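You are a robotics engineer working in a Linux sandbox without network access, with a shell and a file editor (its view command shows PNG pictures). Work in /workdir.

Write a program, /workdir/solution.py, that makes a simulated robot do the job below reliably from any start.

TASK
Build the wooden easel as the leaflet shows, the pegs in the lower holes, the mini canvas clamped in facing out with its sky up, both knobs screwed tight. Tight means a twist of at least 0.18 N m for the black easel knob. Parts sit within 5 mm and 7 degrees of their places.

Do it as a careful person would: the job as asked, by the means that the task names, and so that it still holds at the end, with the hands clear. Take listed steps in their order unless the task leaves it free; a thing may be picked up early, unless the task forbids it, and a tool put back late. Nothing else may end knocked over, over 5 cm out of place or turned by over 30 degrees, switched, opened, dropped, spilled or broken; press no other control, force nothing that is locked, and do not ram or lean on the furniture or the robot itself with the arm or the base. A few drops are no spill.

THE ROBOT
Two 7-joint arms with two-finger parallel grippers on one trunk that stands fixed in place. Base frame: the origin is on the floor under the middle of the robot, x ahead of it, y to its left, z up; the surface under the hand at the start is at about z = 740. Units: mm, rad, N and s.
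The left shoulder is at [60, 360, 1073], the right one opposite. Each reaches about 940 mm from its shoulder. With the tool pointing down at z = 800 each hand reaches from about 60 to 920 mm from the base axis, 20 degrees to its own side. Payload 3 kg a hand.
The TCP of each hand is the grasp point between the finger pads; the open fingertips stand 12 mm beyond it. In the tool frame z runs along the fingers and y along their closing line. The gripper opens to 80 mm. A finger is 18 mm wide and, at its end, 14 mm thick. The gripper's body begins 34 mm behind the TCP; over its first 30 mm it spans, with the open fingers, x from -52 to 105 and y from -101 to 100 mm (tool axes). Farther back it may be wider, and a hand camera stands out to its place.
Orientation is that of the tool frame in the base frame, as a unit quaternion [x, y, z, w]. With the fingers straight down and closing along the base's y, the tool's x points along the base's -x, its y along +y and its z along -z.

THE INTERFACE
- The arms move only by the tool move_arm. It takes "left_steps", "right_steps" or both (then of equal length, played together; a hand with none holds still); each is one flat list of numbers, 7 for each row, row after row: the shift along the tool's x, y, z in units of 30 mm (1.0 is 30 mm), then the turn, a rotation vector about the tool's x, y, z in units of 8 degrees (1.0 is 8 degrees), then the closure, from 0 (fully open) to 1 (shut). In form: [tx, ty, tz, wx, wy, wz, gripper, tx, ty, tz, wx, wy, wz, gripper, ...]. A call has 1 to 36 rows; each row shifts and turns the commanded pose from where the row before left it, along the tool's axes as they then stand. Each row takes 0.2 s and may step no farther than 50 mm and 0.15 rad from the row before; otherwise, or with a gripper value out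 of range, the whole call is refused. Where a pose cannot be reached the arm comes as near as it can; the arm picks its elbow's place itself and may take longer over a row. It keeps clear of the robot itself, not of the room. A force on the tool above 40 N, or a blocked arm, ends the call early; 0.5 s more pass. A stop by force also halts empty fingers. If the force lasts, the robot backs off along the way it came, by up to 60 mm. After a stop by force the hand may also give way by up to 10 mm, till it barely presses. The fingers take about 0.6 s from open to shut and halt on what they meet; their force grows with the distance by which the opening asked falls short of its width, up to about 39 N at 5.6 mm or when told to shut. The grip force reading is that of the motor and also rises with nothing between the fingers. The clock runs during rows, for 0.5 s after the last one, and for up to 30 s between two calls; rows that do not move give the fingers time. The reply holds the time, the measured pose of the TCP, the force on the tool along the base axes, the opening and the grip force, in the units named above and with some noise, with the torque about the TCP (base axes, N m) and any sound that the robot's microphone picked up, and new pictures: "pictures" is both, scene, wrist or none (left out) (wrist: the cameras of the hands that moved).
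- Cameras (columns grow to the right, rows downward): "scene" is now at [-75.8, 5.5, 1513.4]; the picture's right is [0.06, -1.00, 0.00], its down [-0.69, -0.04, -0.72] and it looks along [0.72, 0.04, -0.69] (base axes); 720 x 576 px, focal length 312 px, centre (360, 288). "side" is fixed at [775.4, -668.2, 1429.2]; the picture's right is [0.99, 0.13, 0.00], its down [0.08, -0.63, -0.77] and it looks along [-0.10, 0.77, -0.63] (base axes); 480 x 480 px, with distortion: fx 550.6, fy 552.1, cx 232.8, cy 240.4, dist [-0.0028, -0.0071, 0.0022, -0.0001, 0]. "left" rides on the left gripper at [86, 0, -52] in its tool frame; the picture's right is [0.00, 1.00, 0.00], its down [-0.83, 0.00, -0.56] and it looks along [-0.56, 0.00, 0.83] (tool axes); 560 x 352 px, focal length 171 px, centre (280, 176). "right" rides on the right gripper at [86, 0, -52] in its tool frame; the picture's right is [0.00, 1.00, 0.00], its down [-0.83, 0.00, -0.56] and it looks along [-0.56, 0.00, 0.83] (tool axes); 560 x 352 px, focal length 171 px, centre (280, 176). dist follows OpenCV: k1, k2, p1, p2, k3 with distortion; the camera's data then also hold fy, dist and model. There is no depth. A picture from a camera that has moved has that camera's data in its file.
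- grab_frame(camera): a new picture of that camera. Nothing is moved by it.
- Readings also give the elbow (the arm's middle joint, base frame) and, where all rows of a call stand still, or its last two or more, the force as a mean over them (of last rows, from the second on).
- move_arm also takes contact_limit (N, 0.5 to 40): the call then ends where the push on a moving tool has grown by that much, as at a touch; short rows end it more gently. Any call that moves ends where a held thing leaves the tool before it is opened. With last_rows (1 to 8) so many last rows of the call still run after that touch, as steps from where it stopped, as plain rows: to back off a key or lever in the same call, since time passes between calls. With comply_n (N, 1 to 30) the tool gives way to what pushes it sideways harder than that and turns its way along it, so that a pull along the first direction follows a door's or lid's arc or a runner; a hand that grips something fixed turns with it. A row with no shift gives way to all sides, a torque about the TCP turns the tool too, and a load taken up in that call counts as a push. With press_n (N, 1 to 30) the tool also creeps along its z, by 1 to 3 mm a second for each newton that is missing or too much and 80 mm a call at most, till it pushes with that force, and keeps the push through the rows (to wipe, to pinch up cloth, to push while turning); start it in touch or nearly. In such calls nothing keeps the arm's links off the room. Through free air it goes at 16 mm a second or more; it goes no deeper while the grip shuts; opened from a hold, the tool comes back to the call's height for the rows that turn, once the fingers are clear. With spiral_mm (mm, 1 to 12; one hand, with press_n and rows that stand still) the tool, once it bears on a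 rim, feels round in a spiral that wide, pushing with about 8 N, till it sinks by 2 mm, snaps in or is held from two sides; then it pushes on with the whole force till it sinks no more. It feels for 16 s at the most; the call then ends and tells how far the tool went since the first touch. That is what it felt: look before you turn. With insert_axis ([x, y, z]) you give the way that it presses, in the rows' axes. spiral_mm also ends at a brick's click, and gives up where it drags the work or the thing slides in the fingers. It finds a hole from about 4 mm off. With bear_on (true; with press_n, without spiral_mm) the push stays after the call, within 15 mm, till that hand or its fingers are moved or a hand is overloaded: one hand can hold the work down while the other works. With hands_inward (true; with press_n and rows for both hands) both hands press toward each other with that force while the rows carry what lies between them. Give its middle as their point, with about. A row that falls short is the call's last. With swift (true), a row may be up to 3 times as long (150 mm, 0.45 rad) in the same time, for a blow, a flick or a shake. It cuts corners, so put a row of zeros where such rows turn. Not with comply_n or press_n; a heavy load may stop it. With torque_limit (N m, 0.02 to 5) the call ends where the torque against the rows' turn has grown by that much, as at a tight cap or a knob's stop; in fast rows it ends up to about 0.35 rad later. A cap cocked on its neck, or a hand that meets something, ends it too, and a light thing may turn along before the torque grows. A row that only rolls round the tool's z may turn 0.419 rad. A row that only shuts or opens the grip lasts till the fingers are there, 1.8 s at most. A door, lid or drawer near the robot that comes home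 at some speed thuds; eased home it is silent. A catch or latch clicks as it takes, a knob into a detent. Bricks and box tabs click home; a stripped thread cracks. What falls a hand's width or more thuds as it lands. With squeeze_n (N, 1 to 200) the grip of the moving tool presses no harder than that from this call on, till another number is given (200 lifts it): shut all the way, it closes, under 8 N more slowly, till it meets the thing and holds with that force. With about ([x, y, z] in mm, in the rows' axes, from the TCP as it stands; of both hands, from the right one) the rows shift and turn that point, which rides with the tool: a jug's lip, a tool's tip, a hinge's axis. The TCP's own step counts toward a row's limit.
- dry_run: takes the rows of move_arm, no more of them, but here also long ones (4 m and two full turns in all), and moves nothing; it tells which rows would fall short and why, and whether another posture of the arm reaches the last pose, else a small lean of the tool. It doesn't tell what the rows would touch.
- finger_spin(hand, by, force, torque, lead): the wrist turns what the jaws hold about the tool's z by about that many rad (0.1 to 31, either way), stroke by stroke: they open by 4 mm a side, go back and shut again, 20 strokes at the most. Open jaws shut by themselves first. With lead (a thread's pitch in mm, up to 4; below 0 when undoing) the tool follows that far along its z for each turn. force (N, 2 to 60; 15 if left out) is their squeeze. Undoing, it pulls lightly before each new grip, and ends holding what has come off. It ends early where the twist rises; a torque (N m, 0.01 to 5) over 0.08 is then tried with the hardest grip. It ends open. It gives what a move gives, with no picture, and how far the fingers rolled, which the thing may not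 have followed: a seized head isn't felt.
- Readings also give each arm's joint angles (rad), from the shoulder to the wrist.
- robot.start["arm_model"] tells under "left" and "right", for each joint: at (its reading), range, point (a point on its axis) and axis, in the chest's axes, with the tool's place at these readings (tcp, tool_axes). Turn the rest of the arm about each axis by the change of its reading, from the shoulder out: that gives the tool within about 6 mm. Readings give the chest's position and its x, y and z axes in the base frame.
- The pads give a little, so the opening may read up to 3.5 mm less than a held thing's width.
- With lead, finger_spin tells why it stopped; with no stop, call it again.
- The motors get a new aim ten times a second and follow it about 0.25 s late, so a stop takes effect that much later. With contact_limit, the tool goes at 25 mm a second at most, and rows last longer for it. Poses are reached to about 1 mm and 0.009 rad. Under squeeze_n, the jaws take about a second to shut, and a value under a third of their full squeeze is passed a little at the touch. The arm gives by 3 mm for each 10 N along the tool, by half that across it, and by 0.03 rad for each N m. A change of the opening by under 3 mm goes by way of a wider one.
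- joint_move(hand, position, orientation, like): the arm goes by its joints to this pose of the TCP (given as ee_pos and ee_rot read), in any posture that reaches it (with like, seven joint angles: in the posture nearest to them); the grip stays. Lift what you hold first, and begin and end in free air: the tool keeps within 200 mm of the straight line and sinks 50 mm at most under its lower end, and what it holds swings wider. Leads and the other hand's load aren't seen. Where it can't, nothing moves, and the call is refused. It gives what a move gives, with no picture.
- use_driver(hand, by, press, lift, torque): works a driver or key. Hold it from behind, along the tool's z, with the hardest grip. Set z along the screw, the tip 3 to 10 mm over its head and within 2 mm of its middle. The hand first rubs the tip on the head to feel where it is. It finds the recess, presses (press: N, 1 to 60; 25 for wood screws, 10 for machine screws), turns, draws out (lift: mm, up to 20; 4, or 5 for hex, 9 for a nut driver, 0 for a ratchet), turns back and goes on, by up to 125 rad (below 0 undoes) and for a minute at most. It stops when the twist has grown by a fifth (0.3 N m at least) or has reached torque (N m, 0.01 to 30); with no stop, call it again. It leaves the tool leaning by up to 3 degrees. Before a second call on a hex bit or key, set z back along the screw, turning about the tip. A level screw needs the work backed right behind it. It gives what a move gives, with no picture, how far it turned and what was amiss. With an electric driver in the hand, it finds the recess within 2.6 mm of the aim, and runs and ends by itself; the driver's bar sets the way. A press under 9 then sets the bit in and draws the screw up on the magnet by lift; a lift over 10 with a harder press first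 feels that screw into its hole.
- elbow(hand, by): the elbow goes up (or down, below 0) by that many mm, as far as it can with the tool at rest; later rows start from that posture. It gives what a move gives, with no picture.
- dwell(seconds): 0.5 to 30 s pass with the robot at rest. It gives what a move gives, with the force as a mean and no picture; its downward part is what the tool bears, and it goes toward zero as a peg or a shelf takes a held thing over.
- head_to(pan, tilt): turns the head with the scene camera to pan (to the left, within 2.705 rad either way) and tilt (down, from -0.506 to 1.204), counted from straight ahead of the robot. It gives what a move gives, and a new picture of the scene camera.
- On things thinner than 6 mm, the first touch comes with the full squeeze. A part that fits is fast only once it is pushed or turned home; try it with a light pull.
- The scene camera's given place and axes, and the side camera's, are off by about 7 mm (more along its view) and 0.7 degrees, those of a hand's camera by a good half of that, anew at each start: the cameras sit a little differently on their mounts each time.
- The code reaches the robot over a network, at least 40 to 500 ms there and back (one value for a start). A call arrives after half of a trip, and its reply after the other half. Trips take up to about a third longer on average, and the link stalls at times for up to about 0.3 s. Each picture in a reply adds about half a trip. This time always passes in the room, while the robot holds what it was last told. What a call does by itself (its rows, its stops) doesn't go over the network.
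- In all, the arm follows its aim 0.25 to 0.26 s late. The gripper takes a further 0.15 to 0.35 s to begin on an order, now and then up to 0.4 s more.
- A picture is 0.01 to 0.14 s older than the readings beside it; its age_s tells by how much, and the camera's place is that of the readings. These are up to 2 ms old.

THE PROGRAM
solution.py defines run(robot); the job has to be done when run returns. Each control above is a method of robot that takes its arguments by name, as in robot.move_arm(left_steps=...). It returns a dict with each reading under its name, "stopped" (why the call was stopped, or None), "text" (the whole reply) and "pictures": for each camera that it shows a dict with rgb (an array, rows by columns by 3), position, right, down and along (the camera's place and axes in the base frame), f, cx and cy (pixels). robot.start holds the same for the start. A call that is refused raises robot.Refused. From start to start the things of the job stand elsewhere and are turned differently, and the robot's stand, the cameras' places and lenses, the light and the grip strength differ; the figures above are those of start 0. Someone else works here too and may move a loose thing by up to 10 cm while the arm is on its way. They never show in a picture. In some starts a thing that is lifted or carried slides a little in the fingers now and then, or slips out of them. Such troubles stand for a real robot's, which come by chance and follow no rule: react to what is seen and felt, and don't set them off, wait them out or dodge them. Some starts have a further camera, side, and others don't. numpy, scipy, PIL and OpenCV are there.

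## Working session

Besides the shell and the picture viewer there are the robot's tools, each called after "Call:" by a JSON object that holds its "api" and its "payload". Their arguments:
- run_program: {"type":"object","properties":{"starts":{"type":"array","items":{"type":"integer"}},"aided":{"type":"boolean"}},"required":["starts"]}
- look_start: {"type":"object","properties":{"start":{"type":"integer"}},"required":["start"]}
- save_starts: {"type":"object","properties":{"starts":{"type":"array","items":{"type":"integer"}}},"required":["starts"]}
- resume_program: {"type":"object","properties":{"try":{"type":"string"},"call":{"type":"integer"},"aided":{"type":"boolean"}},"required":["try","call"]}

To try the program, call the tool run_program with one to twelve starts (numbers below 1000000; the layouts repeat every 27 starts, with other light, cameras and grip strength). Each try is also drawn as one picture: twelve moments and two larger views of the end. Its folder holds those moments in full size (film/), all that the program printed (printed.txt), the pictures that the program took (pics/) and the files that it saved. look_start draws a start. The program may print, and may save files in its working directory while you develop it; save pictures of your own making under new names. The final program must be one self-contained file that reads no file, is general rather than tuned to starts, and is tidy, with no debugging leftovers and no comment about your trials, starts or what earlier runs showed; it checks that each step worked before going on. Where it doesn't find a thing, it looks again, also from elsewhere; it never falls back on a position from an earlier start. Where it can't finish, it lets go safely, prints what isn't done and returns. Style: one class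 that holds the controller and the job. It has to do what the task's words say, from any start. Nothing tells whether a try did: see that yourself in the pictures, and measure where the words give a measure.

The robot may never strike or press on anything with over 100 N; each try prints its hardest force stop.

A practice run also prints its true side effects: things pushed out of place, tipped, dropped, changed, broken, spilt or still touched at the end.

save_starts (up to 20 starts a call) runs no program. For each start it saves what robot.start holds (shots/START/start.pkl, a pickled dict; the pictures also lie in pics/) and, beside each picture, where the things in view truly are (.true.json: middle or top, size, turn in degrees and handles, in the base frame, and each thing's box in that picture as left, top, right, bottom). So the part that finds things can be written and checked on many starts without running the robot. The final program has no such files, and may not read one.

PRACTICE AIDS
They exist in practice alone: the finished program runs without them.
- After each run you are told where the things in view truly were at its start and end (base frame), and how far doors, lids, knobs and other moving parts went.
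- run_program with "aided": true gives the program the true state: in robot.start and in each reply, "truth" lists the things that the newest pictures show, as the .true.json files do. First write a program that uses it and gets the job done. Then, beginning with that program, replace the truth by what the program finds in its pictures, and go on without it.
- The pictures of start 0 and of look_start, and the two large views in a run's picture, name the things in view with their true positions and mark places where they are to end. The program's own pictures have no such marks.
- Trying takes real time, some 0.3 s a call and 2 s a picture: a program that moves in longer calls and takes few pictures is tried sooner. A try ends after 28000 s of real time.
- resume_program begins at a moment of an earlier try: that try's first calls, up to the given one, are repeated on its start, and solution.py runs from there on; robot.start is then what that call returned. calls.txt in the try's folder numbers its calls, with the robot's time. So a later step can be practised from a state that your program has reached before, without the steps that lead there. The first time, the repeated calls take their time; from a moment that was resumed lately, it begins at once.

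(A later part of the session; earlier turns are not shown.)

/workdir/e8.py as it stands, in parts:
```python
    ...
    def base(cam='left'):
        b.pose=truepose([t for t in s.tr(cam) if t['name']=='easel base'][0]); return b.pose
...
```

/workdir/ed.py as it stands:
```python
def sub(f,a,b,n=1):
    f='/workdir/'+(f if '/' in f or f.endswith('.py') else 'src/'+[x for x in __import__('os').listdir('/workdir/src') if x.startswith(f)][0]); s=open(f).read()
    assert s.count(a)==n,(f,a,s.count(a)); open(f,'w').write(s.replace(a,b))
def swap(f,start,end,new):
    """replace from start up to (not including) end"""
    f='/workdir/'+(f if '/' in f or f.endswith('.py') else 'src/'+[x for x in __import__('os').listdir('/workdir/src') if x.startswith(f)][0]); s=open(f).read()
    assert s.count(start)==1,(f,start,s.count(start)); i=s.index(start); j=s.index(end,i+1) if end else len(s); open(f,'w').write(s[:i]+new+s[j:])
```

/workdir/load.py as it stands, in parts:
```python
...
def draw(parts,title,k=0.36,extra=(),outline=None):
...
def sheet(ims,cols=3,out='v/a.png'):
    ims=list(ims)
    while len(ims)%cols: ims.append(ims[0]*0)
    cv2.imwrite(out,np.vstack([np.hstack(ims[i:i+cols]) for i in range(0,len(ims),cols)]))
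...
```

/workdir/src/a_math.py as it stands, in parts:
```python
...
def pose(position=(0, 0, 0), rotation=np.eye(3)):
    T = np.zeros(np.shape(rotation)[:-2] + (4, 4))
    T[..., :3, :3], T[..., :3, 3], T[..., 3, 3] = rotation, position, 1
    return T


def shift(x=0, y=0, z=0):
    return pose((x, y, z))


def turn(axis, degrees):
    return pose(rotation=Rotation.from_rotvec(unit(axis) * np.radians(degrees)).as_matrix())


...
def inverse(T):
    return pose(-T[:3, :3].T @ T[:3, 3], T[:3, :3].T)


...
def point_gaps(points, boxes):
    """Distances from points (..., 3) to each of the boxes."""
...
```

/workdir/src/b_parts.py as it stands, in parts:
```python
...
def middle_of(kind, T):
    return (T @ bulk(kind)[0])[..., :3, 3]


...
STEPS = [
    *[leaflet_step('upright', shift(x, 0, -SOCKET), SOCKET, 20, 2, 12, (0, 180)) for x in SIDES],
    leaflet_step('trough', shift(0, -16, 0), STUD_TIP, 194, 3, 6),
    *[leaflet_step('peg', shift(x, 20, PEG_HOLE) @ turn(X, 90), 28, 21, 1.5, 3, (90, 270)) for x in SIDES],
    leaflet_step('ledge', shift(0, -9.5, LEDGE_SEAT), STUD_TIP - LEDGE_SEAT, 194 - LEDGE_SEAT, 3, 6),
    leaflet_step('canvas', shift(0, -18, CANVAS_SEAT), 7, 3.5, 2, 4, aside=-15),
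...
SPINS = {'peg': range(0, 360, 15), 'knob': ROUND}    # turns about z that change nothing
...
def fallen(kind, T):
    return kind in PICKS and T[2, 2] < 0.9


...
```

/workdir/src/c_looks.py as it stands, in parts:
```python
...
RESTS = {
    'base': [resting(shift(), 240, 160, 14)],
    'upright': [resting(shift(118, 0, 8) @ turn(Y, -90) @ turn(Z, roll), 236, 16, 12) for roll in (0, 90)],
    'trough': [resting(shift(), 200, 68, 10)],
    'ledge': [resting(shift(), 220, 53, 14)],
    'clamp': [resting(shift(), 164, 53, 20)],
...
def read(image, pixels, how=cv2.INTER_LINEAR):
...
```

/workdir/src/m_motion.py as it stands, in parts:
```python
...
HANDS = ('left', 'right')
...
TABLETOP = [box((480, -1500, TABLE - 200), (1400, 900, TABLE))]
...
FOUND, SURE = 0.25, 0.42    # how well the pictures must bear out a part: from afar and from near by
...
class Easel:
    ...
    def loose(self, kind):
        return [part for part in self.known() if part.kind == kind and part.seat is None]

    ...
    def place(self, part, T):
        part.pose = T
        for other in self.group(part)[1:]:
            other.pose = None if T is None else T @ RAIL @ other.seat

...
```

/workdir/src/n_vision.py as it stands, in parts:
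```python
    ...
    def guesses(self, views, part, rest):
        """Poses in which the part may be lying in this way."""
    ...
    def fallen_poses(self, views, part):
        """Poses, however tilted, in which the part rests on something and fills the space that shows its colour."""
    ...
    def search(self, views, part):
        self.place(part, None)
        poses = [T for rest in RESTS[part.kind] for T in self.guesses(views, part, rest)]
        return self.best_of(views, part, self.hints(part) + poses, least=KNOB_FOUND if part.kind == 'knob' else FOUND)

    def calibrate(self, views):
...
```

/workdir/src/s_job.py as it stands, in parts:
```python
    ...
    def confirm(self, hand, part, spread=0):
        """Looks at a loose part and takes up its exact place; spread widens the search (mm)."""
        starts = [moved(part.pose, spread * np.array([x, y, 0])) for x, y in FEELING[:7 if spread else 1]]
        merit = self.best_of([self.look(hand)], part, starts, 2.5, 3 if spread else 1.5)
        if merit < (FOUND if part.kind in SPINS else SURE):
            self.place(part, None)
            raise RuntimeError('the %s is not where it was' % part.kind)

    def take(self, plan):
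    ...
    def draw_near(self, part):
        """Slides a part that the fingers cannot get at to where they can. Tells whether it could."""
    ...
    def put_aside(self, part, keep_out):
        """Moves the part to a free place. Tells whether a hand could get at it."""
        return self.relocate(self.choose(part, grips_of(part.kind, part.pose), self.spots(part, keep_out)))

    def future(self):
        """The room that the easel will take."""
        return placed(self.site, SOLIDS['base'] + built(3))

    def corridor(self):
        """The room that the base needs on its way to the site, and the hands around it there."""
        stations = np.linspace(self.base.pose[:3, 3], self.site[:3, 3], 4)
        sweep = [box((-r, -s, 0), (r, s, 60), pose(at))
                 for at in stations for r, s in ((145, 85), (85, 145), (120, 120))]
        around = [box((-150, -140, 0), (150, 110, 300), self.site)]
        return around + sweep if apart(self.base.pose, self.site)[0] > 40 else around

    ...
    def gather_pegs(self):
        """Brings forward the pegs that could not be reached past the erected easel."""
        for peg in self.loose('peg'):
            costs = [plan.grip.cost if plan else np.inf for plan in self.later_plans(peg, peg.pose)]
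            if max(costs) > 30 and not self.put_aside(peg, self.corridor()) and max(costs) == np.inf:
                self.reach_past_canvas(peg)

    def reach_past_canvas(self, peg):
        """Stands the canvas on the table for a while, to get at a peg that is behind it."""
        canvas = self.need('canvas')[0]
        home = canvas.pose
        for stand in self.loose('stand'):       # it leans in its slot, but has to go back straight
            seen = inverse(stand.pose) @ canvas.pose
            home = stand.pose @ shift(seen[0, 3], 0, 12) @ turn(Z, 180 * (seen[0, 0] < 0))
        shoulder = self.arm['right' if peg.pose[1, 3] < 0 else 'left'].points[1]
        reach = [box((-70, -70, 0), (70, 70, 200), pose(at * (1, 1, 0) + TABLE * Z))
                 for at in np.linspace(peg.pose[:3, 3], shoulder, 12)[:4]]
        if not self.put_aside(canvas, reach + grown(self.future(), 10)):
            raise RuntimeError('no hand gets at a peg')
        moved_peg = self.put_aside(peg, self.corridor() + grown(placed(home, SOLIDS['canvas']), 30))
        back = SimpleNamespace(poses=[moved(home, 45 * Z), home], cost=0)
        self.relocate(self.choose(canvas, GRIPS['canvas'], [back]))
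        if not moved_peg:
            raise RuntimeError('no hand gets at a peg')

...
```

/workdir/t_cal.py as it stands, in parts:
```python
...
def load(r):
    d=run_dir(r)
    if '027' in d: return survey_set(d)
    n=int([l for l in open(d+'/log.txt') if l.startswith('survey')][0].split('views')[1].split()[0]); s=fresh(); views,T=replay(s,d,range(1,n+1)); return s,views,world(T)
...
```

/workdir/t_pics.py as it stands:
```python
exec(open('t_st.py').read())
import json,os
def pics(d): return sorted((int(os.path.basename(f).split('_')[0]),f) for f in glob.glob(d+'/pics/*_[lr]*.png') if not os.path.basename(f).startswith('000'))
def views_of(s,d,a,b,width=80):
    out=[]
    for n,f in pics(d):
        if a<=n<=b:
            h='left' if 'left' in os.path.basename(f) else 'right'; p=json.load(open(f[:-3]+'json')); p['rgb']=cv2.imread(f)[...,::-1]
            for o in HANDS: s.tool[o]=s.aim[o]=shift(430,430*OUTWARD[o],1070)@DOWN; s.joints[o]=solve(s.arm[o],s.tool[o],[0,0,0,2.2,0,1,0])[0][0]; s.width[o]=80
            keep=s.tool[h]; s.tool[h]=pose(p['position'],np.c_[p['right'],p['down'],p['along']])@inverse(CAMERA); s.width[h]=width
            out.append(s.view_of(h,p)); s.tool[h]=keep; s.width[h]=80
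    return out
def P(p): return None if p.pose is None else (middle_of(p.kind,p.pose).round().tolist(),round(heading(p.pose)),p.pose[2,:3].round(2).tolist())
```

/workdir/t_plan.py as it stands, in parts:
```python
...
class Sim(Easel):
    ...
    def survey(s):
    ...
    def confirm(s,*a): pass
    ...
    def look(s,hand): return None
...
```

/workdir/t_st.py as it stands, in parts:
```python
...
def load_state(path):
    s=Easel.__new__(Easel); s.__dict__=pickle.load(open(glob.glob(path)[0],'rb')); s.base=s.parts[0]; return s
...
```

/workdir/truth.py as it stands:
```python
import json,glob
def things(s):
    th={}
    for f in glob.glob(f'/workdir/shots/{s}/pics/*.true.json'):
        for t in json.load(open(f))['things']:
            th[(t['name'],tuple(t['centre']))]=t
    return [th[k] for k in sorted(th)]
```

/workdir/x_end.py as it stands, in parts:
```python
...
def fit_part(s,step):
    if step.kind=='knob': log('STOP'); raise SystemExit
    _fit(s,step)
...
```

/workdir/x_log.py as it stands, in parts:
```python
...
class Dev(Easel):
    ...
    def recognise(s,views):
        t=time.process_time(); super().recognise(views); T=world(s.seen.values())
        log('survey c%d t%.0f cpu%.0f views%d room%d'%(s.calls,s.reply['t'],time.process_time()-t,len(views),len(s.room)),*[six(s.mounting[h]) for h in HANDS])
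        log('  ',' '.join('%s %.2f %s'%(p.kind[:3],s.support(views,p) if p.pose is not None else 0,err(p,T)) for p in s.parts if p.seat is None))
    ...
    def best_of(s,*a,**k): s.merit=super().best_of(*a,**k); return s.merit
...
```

View /workdir/v/a.png

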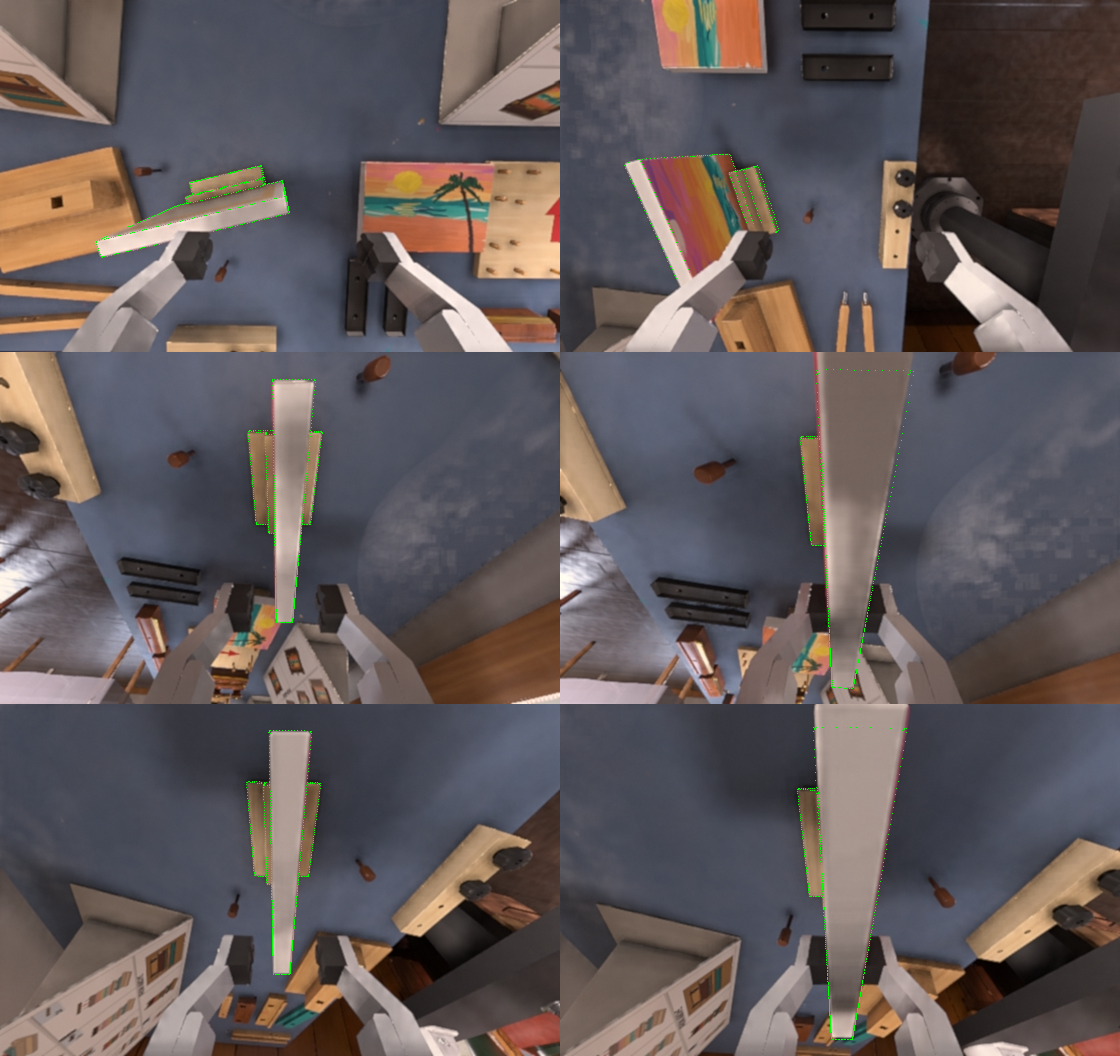

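View /workdir/v/b.png

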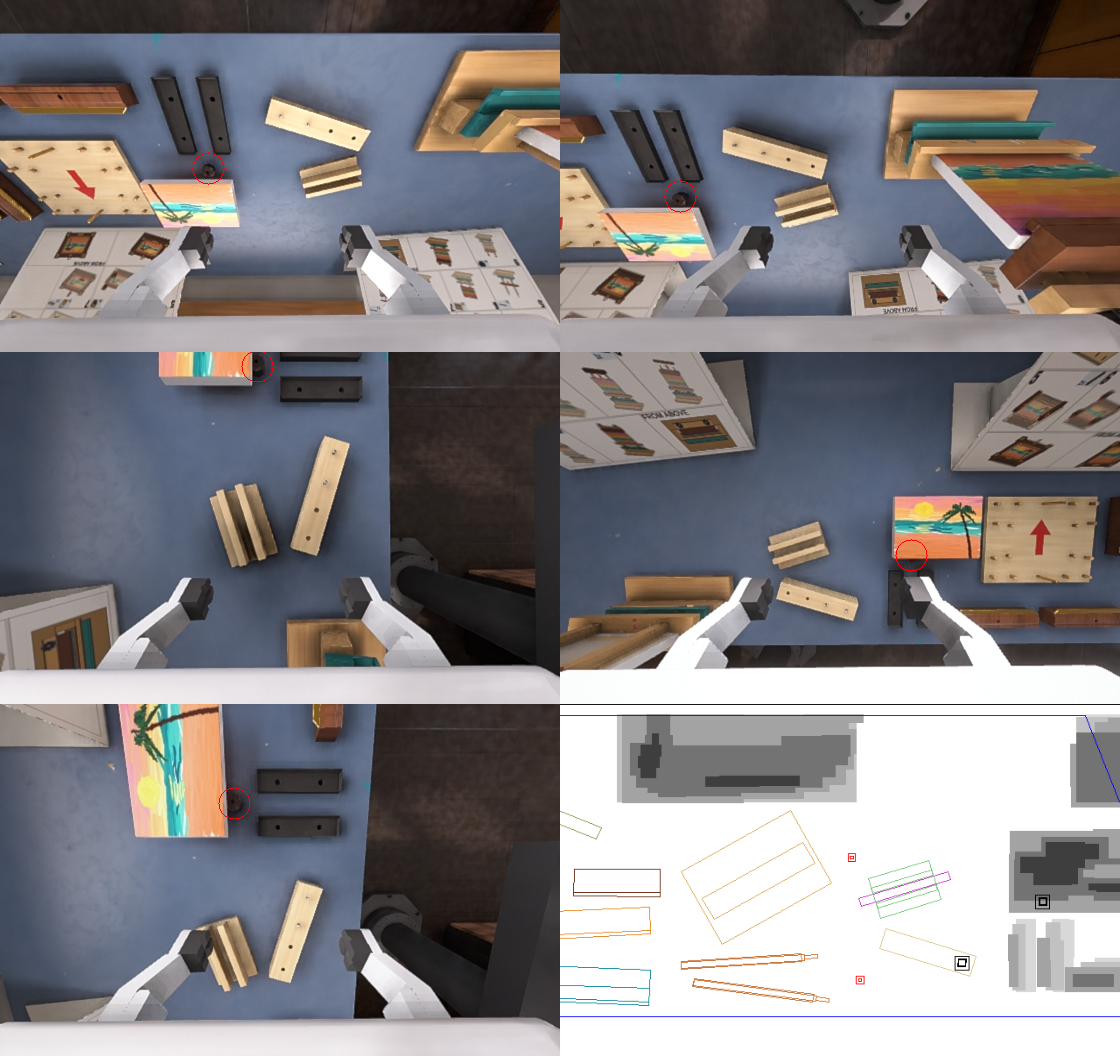

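```bash
cd /workdir && export OMP_NUM_THREADS=1 OPENBLAS_NUM_THREADS=1 && cat > t_244.py <<'E'
exec(open('t_pics.py').read())
d='runs/046_start244'; s=load_state('v/s244.pkl'); c=s.loose('canvas')[0]; st=s.loose('stand')[0]; C=st.pose@shift(z=12)
if C[:3,0]@c.pose[:3,0]<0: C=C@turn(Z,180)
for n in (144,208,273):
    v=views_of(s,d,n,n,16); print(n,[(mm,round(s.best_of(v,c,[C],mm,least=0),2),P(c)[0]) for mm in (2.5,1,0.5,0.3)])
s.base.pose=shift(609,-11,740)@turn(Z,-90); s.site=s.base.pose
for u,y in zip(s.loose('upright'),(579,520)): u.pose=shift(790,y,748)@turn(Y,-90)
c.pose=None; peg=max(s.loose('peg'),key=lambda p:p.pose[0,3]); peg.pose=None
V=views_of(s,d,651,687); s.peer=lambda *a:V[0]; s.examine=lambda part,T:(setattr(part,'pose',T),0.7)[1]
s.recognise(V); print(P(c),P(peg)); 
for h in HANDS: s.aim[h]=s.tool[h]
pickle.dump({k:v for k,v in s.__dict__.items() if k not in('peer','examine')},open('v/s244b.pkl','wb'))
ims=[cv2.imread(glob.glob(d+'/pics/%03d_*.png'%n)[0]) for n in (352,358,363,368,390,396,402,409,415,422,430)]+[cv2.resize(draw(s.parts,'',0.6,s.room,s.outline)[:, 320:],(560,352))]
sheet([cv2.resize(i,None,fx=.8,fy=.8) for i in ims],3)
E
python t_244.py
```

```text
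144 [(2.5, np.float64(0.3), [805.0, -302.0, 816.0]), (1, np.float64(0.8), [805.0, -298.0, 815.0]), (0.5, np.float64(0.79), [805.0, -298.0, 816.0]), (0.3, np.float64(0.44), [806.0, -298.0, 815.0])]
208 [(2.5, np.float64(0.32), [805.0, -295.0, 816.0]), (1, np.float64(0.92), [805.0, -297.0, 816.0]), (0.5, np.float64(0.85), [806.0, -298.0, 816.0]), (0.3, np.float64(0.83), [806.0, -298.0, 816.0])]
273 [(2.5, np.float64(0.94), [805.0, -297.0, 816.0]), (1, np.float64(0.93), [805.0, -297.0, 815.0]), (0.5, np.float64(0.92), [806.0, -298.0, 816.0]), (0.3, np.float64(0.92), [806.0, -298.0, 816.0])]
([1021.0, -65.0, 804.0], 25, [0.0, 0.0, 1.0]) ([748.0, -185.0, 748.0], 44, [0.88, -0.45, 0.11])
```

View /workdir/v/a.png

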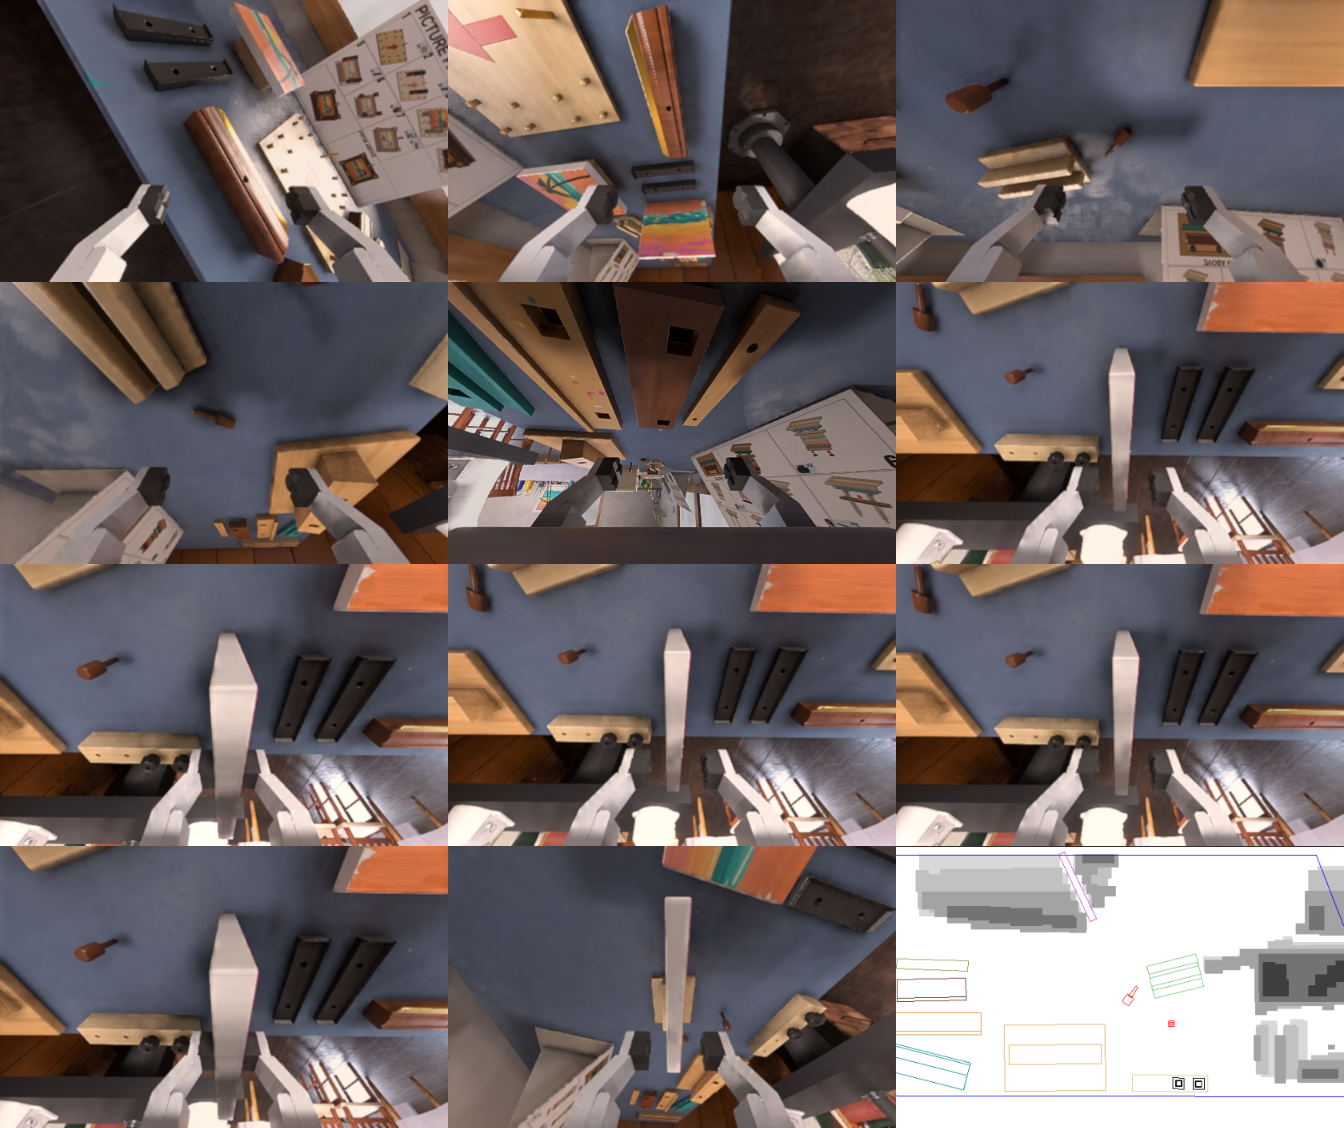

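```bash
cd /workdir && export OMP_NUM_THREADS=1 OPENBLAS_NUM_THREADS=1 && cp -r src src_v1 && python - <<'E'
from ed import *
sub('s_',"""        merit = self.best_of([self.look(hand)], part, starts, 2.5, 3 if spread else 1.5)
        if merit < (FOUND if part.kind in SPINS else SURE):
            self.place(part, None)
            raise RuntimeError('the %s is not where it was' % part.kind)
""","""        views, least = [self.look(hand)], FOUND if part.kind in SPINS else SURE
        # Seen from very near, a far end can mislead the fit; the second time it is held closer to the known place.
        if not any(self.best_of(views, part, starts, mm, 3 if spread else 1.5, least) for mm in (2.5, 1)):
            raise RuntimeError('the %s is not where it was' % part.kind)
""")
sub('s_',"""            seen = inverse(stand.pose) @ canvas.pose
            home = stand.pose @ shift(seen[0, 3], 0, 12) @ turn(Z, 180 * (seen[0, 0] < 0))
""","""            home = stand.pose @ shift(z=12) @ turn(Z, 180 * (stand.pose[:3, 0] @ canvas.pose[:3, 0] < 0))
""")
sub('s_',"""            if max(costs) > 30 and not self.put_aside(peg, self.corridor()) and max(costs) == np.inf:
                self.reach_past_canvas(peg)
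""","""            if max(costs) > 30 and not self.fetch(peg, self.corridor()) and max(costs) == np.inf:
                self.reach_past_canvas(peg)
""")
sub('s_',"moved_peg = self.put_aside(peg, self.corridor()","moved_peg = self.fetch(peg, self.corridor()")
sub('s_',"""    def future(self):
""","""    def fetch(self, part, keep_out):
        \"\"\"Puts a part aside; one that has fallen over may have to be slid clear first.\"\"\"
        for _ in range(3):
            if self.put_aside(part, keep_out):
                return True
            if not (fallen(part.kind, part.pose) and self.draw_near(part)):
                break
        return False

    def future(self):
""")
sub('n_',"""        poses = [T for rest in RESTS[part.kind] for T in self.guesses(views, part, rest)]
""","""        poses = [T for rest in RESTS[part.kind] for T in self.guesses(views, part, rest)
                 if part.kind != 'canvas' or point_gaps(middle_of('canvas', T), self.clutter + TABLETOP).min() > 0]
""")
E
cat > t_244.py <<'E'
exec(open('t_pics.py').read())
d='runs/046_start244'; s=load_state('v/s244.pkl'); c=s.loose('canvas')[0]; st=s.loose('stand')[0]; C=st.pose@shift(z=12)
if C[:3,0]@c.pose[:3,0]<0: C=C@turn(Z,180)
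for n in (136,144,208,273):
    v=views_of(s,d,n,n,16); s.look=lambda h:v[0]; c.pose=C; s.confirm('right',c); print(n,P(c))
del s.look
s.base.pose=shift(609,-11,740)@turn(Z,-90); s.site=s.base.pose
for u,y in zip(s.loose('upright'),(579,520)): u.pose=shift(790,y,748)@turn(Y,-90)
c.pose=None; peg=max(s.loose('peg'),key=lambda p:p.pose[0,3]); peg.pose=None
V=views_of(s,d,651,687); V2=views_of(s,d,363,368); it=itertools.cycle(V2); s.peer=lambda *a:next(it)
s.recognise(V); print('found',P(c),P(peg)); del s.peer
for h in HANDS: s.aim[h]=s.tool[h]
pickle.dump(s.__dict__,open('v/s244b.pkl','wb'))
E
python t_244.py; cat > t_244b.py <<'E'
src=open('t_plan.py').read().split("if __name__")[0]; exec(src)
st=pickle.load(open('v/s244b.pkl','rb')); s=Sim(1); s.survey(); s.parts=st['parts']; s.base=s.parts[0]; s.site=st['site']; s.room=st['room']; s.outline=st['outline']
c=s.loose('canvas')[0]; stand=s.loose('stand')[0]
mode=sys.argv[1]
if mode=='table': c.pose=shift(630,-440,740)
if mode=='slot': c.pose=stand.pose@shift(z=12)@turn(Z,180*(stand.pose[1,0]>0))
try:
    s.gather_pegs()
    for step in STEPS[:7]: s.fit_part(step)
    print(mode,'ok',*s.log)
except RuntimeError as e: print(mode,'FAIL',e,*s.log)
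E
(python t_244b.py table; python t_244b.py asis) & python t_244b.py slot; wait
```

```text
136 ([806.0, -298.0, 816.0], -76, [0.0, 0.0, 1.0])
144 ([805.0, -298.0, 815.0], -76, [0.0, 0.0, 1.0])
208 ([805.0, -297.0, 816.0], -76, [0.0, 0.0, 1.0])
273 ([805.0, -297.0, 816.0], -76, [0.0, 0.0, 1.0])
found None ([747.0, -184.0, 747.0], 165, [-1.0, 0.0, 0.0])
Traceback (most recent call last):
  File "/workdir/t_244b.py", line 3, in <module>
    c=s.loose('canvas')[0]; stand=s.loose('stand')[0]
      ~~~~~~~~~~~~~~~~~^^^
IndexError: list index out of range
Traceback (most recent call last):
  File "/workdir/t_244b.py", line 3, in <module>
    c=s.loose('canvas')[0]; stand=s.loose('stand')[0]
      ~~~~~~~~~~~~~~~~~^^^
IndexError: list index out of range
Traceback (most recent call last):
  File "/workdir/t_244b.py", line 3, in <module>
    c=s.loose('canvas')[0]; stand=s.loose('stand')[0]
      ~~~~~~~~~~~~~~~~~^^^
IndexError: list index out of range
```

```bash
cd /workdir && export OMP_NUM_THREADS=1 OPENBLAS_NUM_THREADS=1 && sed -i "s/^c=s.loose('canvas')\[0\]; /s.room=pickle.load(open('v\/s244.pkl','rb'))['room']; c=s.parts[4]; /" t_244b.py && (python t_244b.py table & python t_244b.py slot; wait); cat > t_244c.py <<'E'
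exec(open('t_pics.py').read())
d='runs/046_start244'; s=load_state('v/s244b.pkl'); c=s.parts[4]; st=s.loose('stand')[0]; V=views_of(s,d,651,687)
print('guess',[middle_of('canvas',T).round() for r in RESTS['canvas'] for T in s.guesses(V,c,r)[::2]])
print('fallen',[(middle_of('canvas',T).round(),T[2,:3].round(2)) for T in s.fallen_poses(V,c)])
best=[]
for a in (-12,-6,6,12):
  for r in (0,180):
    T=shift(828,-385,813)@turn(Z,-76+r)@turn(Y,a)@shift(z=-63.5); best.append((round(s.best_of(V,c,[T],3,least=0),2),P(c)))
print(max(best,key=lambda b:b[0]))
E
python t_244c.py; grep -n "^COLOUR" -A3 src/c_looks.py
```

```text
slot FAIL no hand gets at the peg pegRs188>660,-380,-135 uprL0 uprL10>660,580,0 uprL0 troL0 pegR0
table FAIL no hand gets at a peg canR0>630,-420,180 canR0>805,-298,-75
guess [array([ 829., -382.,  816.]), array([1005.,  -77.,  816.]), array([ 810., -285.,  816.]), array([933.,  31., 804.]), array([1020.,  -70.,  804.]), array([ 830., -389.,  804.])]
fallen []
(np.float64(0.73), ([828.0, -386.0, 812.0], -76, [-0.11, -0.01, 0.99]))
5:COLOUR = {'base': 'wood', 'upright': 'wood', 'ledge': 'wood', 'crown': 'wood', 'block': 'thing',
6-          'stand': 'thing', 'trough': 'teal', 'clamp': 'dark', 'peg': 'dark', 'knob': 'black',
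7-          'canvas': 'thing'}
8-PAINTING = [(lattice([box((-70, 8 * side, low), (70, 8 * side, high))], (9, 1, 3)), colour, side * Y)
```

```bash
cd /workdir && md5sum solution.py sol_v1.py && ls src && wc -l src/*.py && diff -r src src_v1
```

```text
d27bc3b6ddfd716399299c22ca2849d9  solution.py
d27bc3b6ddfd716399299c22ca2849d9  sol_v1.py
a_math.py
b_parts.py
c_looks.py
m_motion.py
n_vision.py
s_job.py
   249 src/a_math.py
   310 src/b_parts.py
   169 src/c_looks.py
   361 src/m_motion.py
   456 src/n_vision.py
   606 src/s_job.py
  2151 total
diff -r src/n_vision.py src_v1/n_vision.py
392,393c392
<         poses = [T for rest in RESTS[part.kind] for T in self.guesses(views, part, rest)
<                  if part.kind != 'canvas' or point_gaps(middle_of('canvas', T), self.clutter + TABLETOP).min() > 0]
---
>         poses = [T for rest in RESTS[part.kind] for T in self.guesses(views, part, rest)]
diff -r src/s_job.py src_v1/s_job.py
7,9c7,9
<         views, least = [self.look(hand)], FOUND if part.kind in SPINS else SURE
<         # Seen from very near, a far end can mislead the fit; the second time it is held closer to the known place.
<         if not any(self.best_of(views, part, starts, mm, 3 if spread else 1.5, least) for mm in (2.5, 1)):
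---
>         merit = self.best_of([self.look(hand)], part, starts, 2.5, 3 if spread else 1.5)
>         if merit < (FOUND if part.kind in SPINS else SURE):
>             self.place(part, None)
221,229d220
<     def fetch(self, part, keep_out):
<         """Puts a part aside; one that has fallen over may have to be slid clear first."""
<         for _ in range(3):
<             if self.put_aside(part, keep_out):
<                 return True
<             if not (fallen(part.kind, part.pose) and self.draw_near(part)):
<                 break
<         return False
< 
296c287
<             if max(costs) > 30 and not self.fetch(peg, self.corridor()) and max(costs) == np.inf:
---
>             if max(costs) > 30 and not self.put_aside(peg, self.corridor()) and max(costs) == np.inf:
304c295,296
<             home = stand.pose @ shift(z=12) @ turn(Z, 180 * (stand.pose[:3, 0] @ canvas.pose[:3, 0] < 0))
---
>             seen = inverse(stand.pose) @ canvas.pose
>             home = stand.pose @ shift(seen[0, 3], 0, 12) @ turn(Z, 180 * (seen[0, 0] < 0))
310c302
<         moved_peg = self.fetch(peg, self.corridor() + grown(placed(home, SOLIDS['canvas']), 30))
---
>         moved_peg = self.put_aside(peg, self.corridor() + grown(placed(home, SOLIDS['canvas']), 30))
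```

```bash
cd /workdir && cat src/n_vision.py | sed -n 200,456p
```

```text
                seen = seen[self.in_sight(view, seen, self.blockers(view, part))]
                values += list(read(view.colours[colour], self.project(view, seen)).ravel())
        return np.mean(values) if len(values) >= 8 else None

    def support(self, views, part):
        """How well the views bear out the part at its pose, from 0 to 1: by the share of it that
        shows in the right colour, and the share found of its edges and of those that fix it lengthwise."""
        colour = COLOUR[part.kind]
        patches = [(lattice([bulk(part.kind)], (7, 3, 7), 2.5), colour)] + PAINTING * (part.kind == 'canvas')
        shares = [share for patch in patches if (share := self.share(views, part, *patch)) is not None]
        traces = self.traces(views, [part], 11)
        if not traces or not shares:
            return 0.0
        lengthwise = self.freedom([part], part.pose, np.eye(3)[bulk(part.kind)[1].argmax()], (0, 0, 0))
        offsets, strength, effect = self.measure(traces, [lengthwise], 2)
        miss, height = nearest_edge(offsets, strength)
        found = ramp(height, 0.02, 0.1) * ramp(np.abs(miss), 1.3, 0.6)
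        weights = ramp(np.abs(effect).sum(1), 0.05, 0.25)
        ends = (found @ weights + 3 * found.mean()) / (weights.sum() + 3)
        alone = 1.0
        if part.kind in HALOS and part.seat is None:
            alone = ramp(self.share(views, part, HALOS[part.kind], colour) or 0, 0.7, 0.3)
        return alone * ramp(np.mean(shares), 0.15, 0.85) * min(ends, found.mean()) * len(found) / (len(found) + 20)

    # ------------------------------------------------------------ finding the parts

    def overhead(self, view, image, height):
        """An image of the view laid on the grid of the table at a height; -1 where it shows nothing."""
        inward = inverse(self.camera(view))
        plane = np.c_[CELL * inward[:3, :2], apply(inward, (*GRID_CORNER, TABLE + height))]
        lens = np.array([[view.f, 0, view.centre[0]], [0, view.f, view.centre[1]], [0, 0, 1]])
        laid = cv2.warpPerspective(image, lens @ plane, GRID_SIZE, borderValue=-1,
                                   flags=cv2.INTER_NEAREST | cv2.WARP_INVERSE_MAP)
        columns, rows = np.meshgrid(*map(np.arange, GRID_SIZE), sparse=True)
        return np.where(plane[2, 0] * columns + plane[2, 1] * rows + plane[2, 2] > 10, laid, -1)

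    def layers(self, views, colour, height, boxes):
        """For each view, how well each cell of the grid fits the colour; -1 where it is hidden."""
        return np.array([self.overhead(view, np.where(
            self.cover(view, grown(view.arms, 2.5) + boxes), -1, view.colours[colour]), height)
            for view in views], np.float32)

    def footprint(self, boxes):
        """The cells of the grid that lie under the boxes."""
        mask = np.zeros(GRID_SIZE[::-1], np.uint8)
        for solid in boxes:
            cells = (lattice([solid])[:, :2] - GRID_CORNER) / CELL
            cv2.fillConvexPoly(mask, cv2.convexHull(cells.round().astype(np.int32)), 1)
        return mask

    def map_table(self, views):
        """Finds the table's outline."""
        layers = self.layers(views, 'thing', 1, [])
        bare = ((layers >= 0) & (layers < 0.3)).any(0).astype(np.uint8)
        bare[:, bare.mean(0) < 0.3] = 0     # something on the floor may have the table's colour
        _, labels, sizes, _ = cv2.connectedComponentsWithStats(cv2.erode(bare, np.ones((5, 5))))
        largest = labels == 1 + np.argmax(sizes[1:, cv2.CC_STAT_AREA])
        outline = cv2.approxPolyDP(cv2.convexHull(cv2.findNonZero(largest.astype(np.uint8))), 2, True)
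        self.on_table = cv2.dilate(cv2.fillConvexPoly(0 * bare, outline, 1), np.ones((5, 5)))
        self.outline = GRID_CORNER + CELL * outline[:, 0]

    def map_room(self, views):
        """Puts boxes round whatever else is on the table: where no view sees through to bare table."""
        known = grown(self.solids(self.known()), 5)
        left = self.outline[:, 1].max()
        self.room = [box((0, left, TABLE), (1400, left + 100, 1700))]     # a wall may stand at the table's end
        allowed = cv2.erode(self.on_table, np.ones((11, 11)), borderValue=1)
        allowed[:, GRID_SIZE[0] // 2:] = 1
        allowed &= 1 - self.footprint(grown(known, 8))
        for low, high in ((3, 25), (25, 55), (55, 95), (95, 160), (160, 230), (230, 300)):
            layers = self.layers(views, 'thing', low, known + grown(self.room[:1], 20))
            filled = (layers > 0.7).any(0) & ~((layers >= 0) & (layers < 0.3)).any(0) & (allowed > 0)
            filled = cv2.morphologyEx(filled.astype(np.uint8), cv2.MORPH_OPEN, np.ones((5, 5)))
            allowed &= cv2.erode(filled, np.ones((11, 11))) if low > 50 else cv2.dilate(filled, np.ones((31, 31)))
            for tile in tiles(filled):
                near, far = GRID_CORNER + CELL * (np.reshape(tile, (2, 2)) - 0.5)
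                self.room.append(box((*near, TABLE), (*far, TABLE + high)))
        if not self.missing():
            self.clutter = self.room

    def guesses(self, views, part, rest):
        """Poses in which the part may be lying in this way."""
        boxes = above(grown(self.solids(self.known([part])), 1.5), TABLE + rest.height - 6)
        layers = self.layers(views, rest.colour or COLOUR[part.kind], rest.height, boxes)
        seen = layers >= 0
        evidence = ((layers * seen).sum(0) / (seen.sum(0) + 0.15 * len(views) ** 0.5)) ** 2 * self.on_table
        places = rectangles(evidence.astype(np.float32), rest.length / CELL, rest.width / CELL,
                            3 if rest.length > 60 else 7)
        return [shift(*(GRID_CORNER + CELL * np.array([column, row])), TABLE) @ turn(Z, angle) @ frame
                for column, row, angle in places for frame in rest.frames]

    def volume(self, views, part):
        """For each cell above the table: 1 where the part's colour fills it, -1 where not, 0 if it is hidden."""
        colour, alike, others = COLOUR[part.kind], grown(self.clutter, 3) + grown(self.room[:1], 20), []
        for other in self.known([part]):
            share = self.share(views, other, lattice([bulk(other.kind)], (5, 3, 3), 2.5), colour) or 0
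            (alike if share > 0.25 else others).extend(grown(self.solids([other]), 1.5))
        views = [copy.copy(view) for view in views]
        for view in views:
            view.colours = {colour: np.where(self.cover(view, alike), -1, view.colours[colour])}
        volume = []
        for height in np.arange(0.5, 26) * LAYER:
            layers = self.layers(views, colour, height, above(others, TABLE + height))
            count = (layers >= 0).sum(0)
            filled = 2 * ramp(np.maximum(layers, 0).sum(0) / np.maximum(count, 1), 0.2, 0.9) ** 2 - 1
            volume.append(np.where(self.on_table, filled * count / (count + 2), -1).astype(np.float32))
        return np.pad(volume, 1, constant_values=-1)

    def fallen_poses(self, views, part):
        """Poses, however tilted, in which the part rests on something and fills the space that shows its colour."""
        rng, volume, points = np.random.default_rng(self.surveys), self.volume(views, part), filling(part.kind)
        centring, spacing = pose(-points.mean(0)), np.array([CELL, CELL, LAYER])
        points, cores = apply(centring, points), placed(centring, CORES[part.kind])
        origin, others = np.r_[GRID_CORNER, TABLE + LAYER / 2] - spacing, self.solids(self.known([part]), CORES)

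        def filled(poses):
            cells = (apply_all(poses, points) - origin) / spacing
            return map_coordinates(volume, cells.T[::-1], order=1, mode='nearest').mean(0)

        def merit(poses):
            return filled(poses) + 0.06 * clearance(poses, cores, others + TABLETOP, 0) - 0.01 * poses[:, 2, 3]

        cells = np.argwhere(volume > 0.15)[:, ::-1]
        if not len(cells):
            return []
        turns = (Rotation.from_rotvec(rng.uniform(0, np.pi / 2, (2400, 1)) * Z)
                 * Rotation.concatenate([Rotation.create_group('O')] * 100))
        places = origin + spacing * rng.choice(cells, 2400) - turns.apply(rng.choice(points, 2400))
        best = climb(pose(places, turns.as_matrix()), merit, 1.7 * points.std(0), rng)
        return list(best[filled(best) > 0.03][:3] @ centring)

    def floor_under(self, point):
        line = np.linspace(point, (*point[:2], TABLE - 1), 400)
        return line[np.argmax(point_gaps(line, self.solids(self.known(), CORES) + TABLETOP).min(1) < 0)]

    def examine(self, part, T):
        """Looks at a small part from near by, to tell which way up it lies."""
        part.pose, middle = None, middle_of(part.kind, T)
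        hand, floor = 'left' if middle[1] > 0 else 'right', self.floor_under(middle)
        views = [self.peer(hand, [middle], [wish]) for wish in ((1, 0, -0.8), (0, -OUTWARD[hand], -0.6))]
        lies = [shift(), turn(Y, 180)] + [turn(Z, angle) @ turn(Y, 90) for angle in ROUND]
        return self.best_of(views, part, [grounded(part.kind, lie, floor) for lie in lies], 3.5, 8, SURE)

    def recover(self, views, part):
        """Searches for a part that has been moved or has fallen, perhaps into its place."""
        step = next((step for step in STEPS if not self.is_done(step)), STEPS[0])
        screwed = part.kind != 'knob' or part.step is step
        if step.kind == part.kind and screwed and self.sits(views, part, step, SURE):
            return
        best = self.search(views, part), part.pose
        if part.kind in SPINS:
            poses, best = [part.pose] * bool(best[0]) + self.fallen_poses(views, part), (0, None)
            for T in poses:
                if best[0] < 0.6:
                    best = max(best, (self.examine(part, T), part.pose), key=lambda found: found[0])
        elif best[0] < 0.75:
            middle = pose(filling(part.kind).mean(0))
            rolls = (0, 90, 180, 270) if part.kind == 'upright' else (0, 180)
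            poses = [T @ middle @ turn(X, over) @ turn(Z, roll) @ inverse(middle)
                     for T in self.fallen_poses(views, part) for over in (0, 180) for roll in rolls]
            if self.best_of(views, part, [T for T in poses if T[2, 2] > -0.6], 3, least=max(best[0] + 0.05, FOUND)):
                return
        part.pose = best[1]

    def hints(self, part):
        """The stand is likely to be under the canvas, and the block under the knobs."""
        if part.kind == 'stand':
            return [canvas.pose @ shift(z=TABLE - canvas.pose[2, 3]) for canvas in self.loose('canvas')]
        knobs = [knob.pose[:2, 3] for knob in self.loose('knob')] * (part.kind == 'block')
        return [shift(*a, TABLE) @ turn(Z, np.degrees(np.arctan2(*(b - a)[::-1]))) @ shift(-20)
                for a, b in itertools.permutations(knobs, 2)]

    def best_of(self, views, part, poses, mm=2.5, degrees=1.5, least=FOUND):
        """Fits the part from each of the poses and keeps the one that the views bear out best."""
        others, mounting = self.solids(self.known(self.group(part))), self.mounting
        best = least, None
        for T in poses:
            if clearance(T, [bulk(part.kind)], others)[0] > -mm - 2:
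                self.place(part, T)
                level = np.abs(T[2, :3]).max() > 0.99999
                freedom = self.sliding(self.group(part), mm, degrees) if level else self.tumbling(part, mm)
                self.mounting = dict(mounting)
                self.fit(views, [freedom, *self.wobble()], scan=[freedom])
                merit = self.support(views, part)
                if merit > best[0]:
                    best = merit, part.pose
        self.mounting = mounting
        self.place(part, best[1])
        return best[0] if part.pose is not None else 0

    def search(self, views, part):
        self.place(part, None)
        poses = [T for rest in RESTS[part.kind] for T in self.guesses(views, part, rest)
                 if part.kind != 'canvas' or point_gaps(middle_of('canvas', T), self.clutter + TABLETOP).min() > 0]
        return self.best_of(views, part, self.hints(part) + poses, least=KNOB_FOUND if part.kind == 'knob' else FOUND)

    def calibrate(self, views):
        """Finds how the cameras sit on the hands, together with the places of the known parts."""
        for _ in range(8 * bool(self.known())):
            cameras = [self.freedom([], None, (4, 4, 6), (0.5, 0.5, 0.5), hand) for hand in HANDS]
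            freedoms = cameras + [self.sliding([part], 3, 2) for part in self.known()]
            self.fit(views, freedoms, scan=freedoms)
            if max(np.abs(camera.used).max() for camera in cameras) < 0.1:
                break

    def find_bearings(self, views):
        """Finds the base and, by it, how the cameras sit, if need be from several guesses at that."""
        best = 0, None, self.mounting
        for x, y in 5 * np.array(FEELING[:7]):
            self.mounting = {hand: shift(x * OUTWARD[hand], y * OUTWARD[hand]) for hand in HANDS}
            if self.search(views, self.base):
                self.calibrate(views)
                found = self.support(views, self.base), self.base.pose, self.mounting
                best = max(best, found, key=lambda each: each[0])
            if best[0] > 0.72:
                break
        _, self.base.pose, self.mounting = best

    def recognise(self, views):
        """Checks the parts that are known, and searches for the others."""
        first = not self.known()
        if first:
            self.map_table(views)
            self.find_bearings(views)
            for part in self.parts:
                self.search(views, part)
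            self.calibrate(views)
            self.map_table(views)
        for part in self.known():
            if part.seat is None:
                self.best_of(views, part, [part.pose])
        for part in self.parts:
            if part.pose is None and part.seat is None:
                plain = first or self.base.pose is None or part.kind in FIXTURES
                (self.search if plain else self.recover)(views, part)
        self.map_room(views)

    def survey(self):
        """Looks over the whole table with both hands, each time from somewhat different places."""
        views = []
        nudge = 25 * self.surveys ** 0.5 * apply(turn(Z, 137 * self.surveys), X)
        self.surveys += 1
        self.rest('right')
        for hand in HANDS:
            self.opening[hand] = 80.0
            for x, y, height, bearing, tilt in STATIONS[hand]:
                station = shift(x, y, TABLE + height) @ turn(Z, bearing) @ DOWN @ turn(Y, tilt) @ shift(-86, 0, 52)
                for by in (nudge, nudge + 90 * OUTWARD[hand] * Y, (-40, 0, 100)):
                    goal = moved(station, by)
                    roomy = clearance(goal, self.body(hand), self.obstacles(hand))[0] > 20
                    path = roomy and self.route(hand, goal)
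                    if path:
                        self.go(hand, path)
                        views.append(self.look(hand))
                        break
            self.rest(hand)
        self.recognise(views)
```

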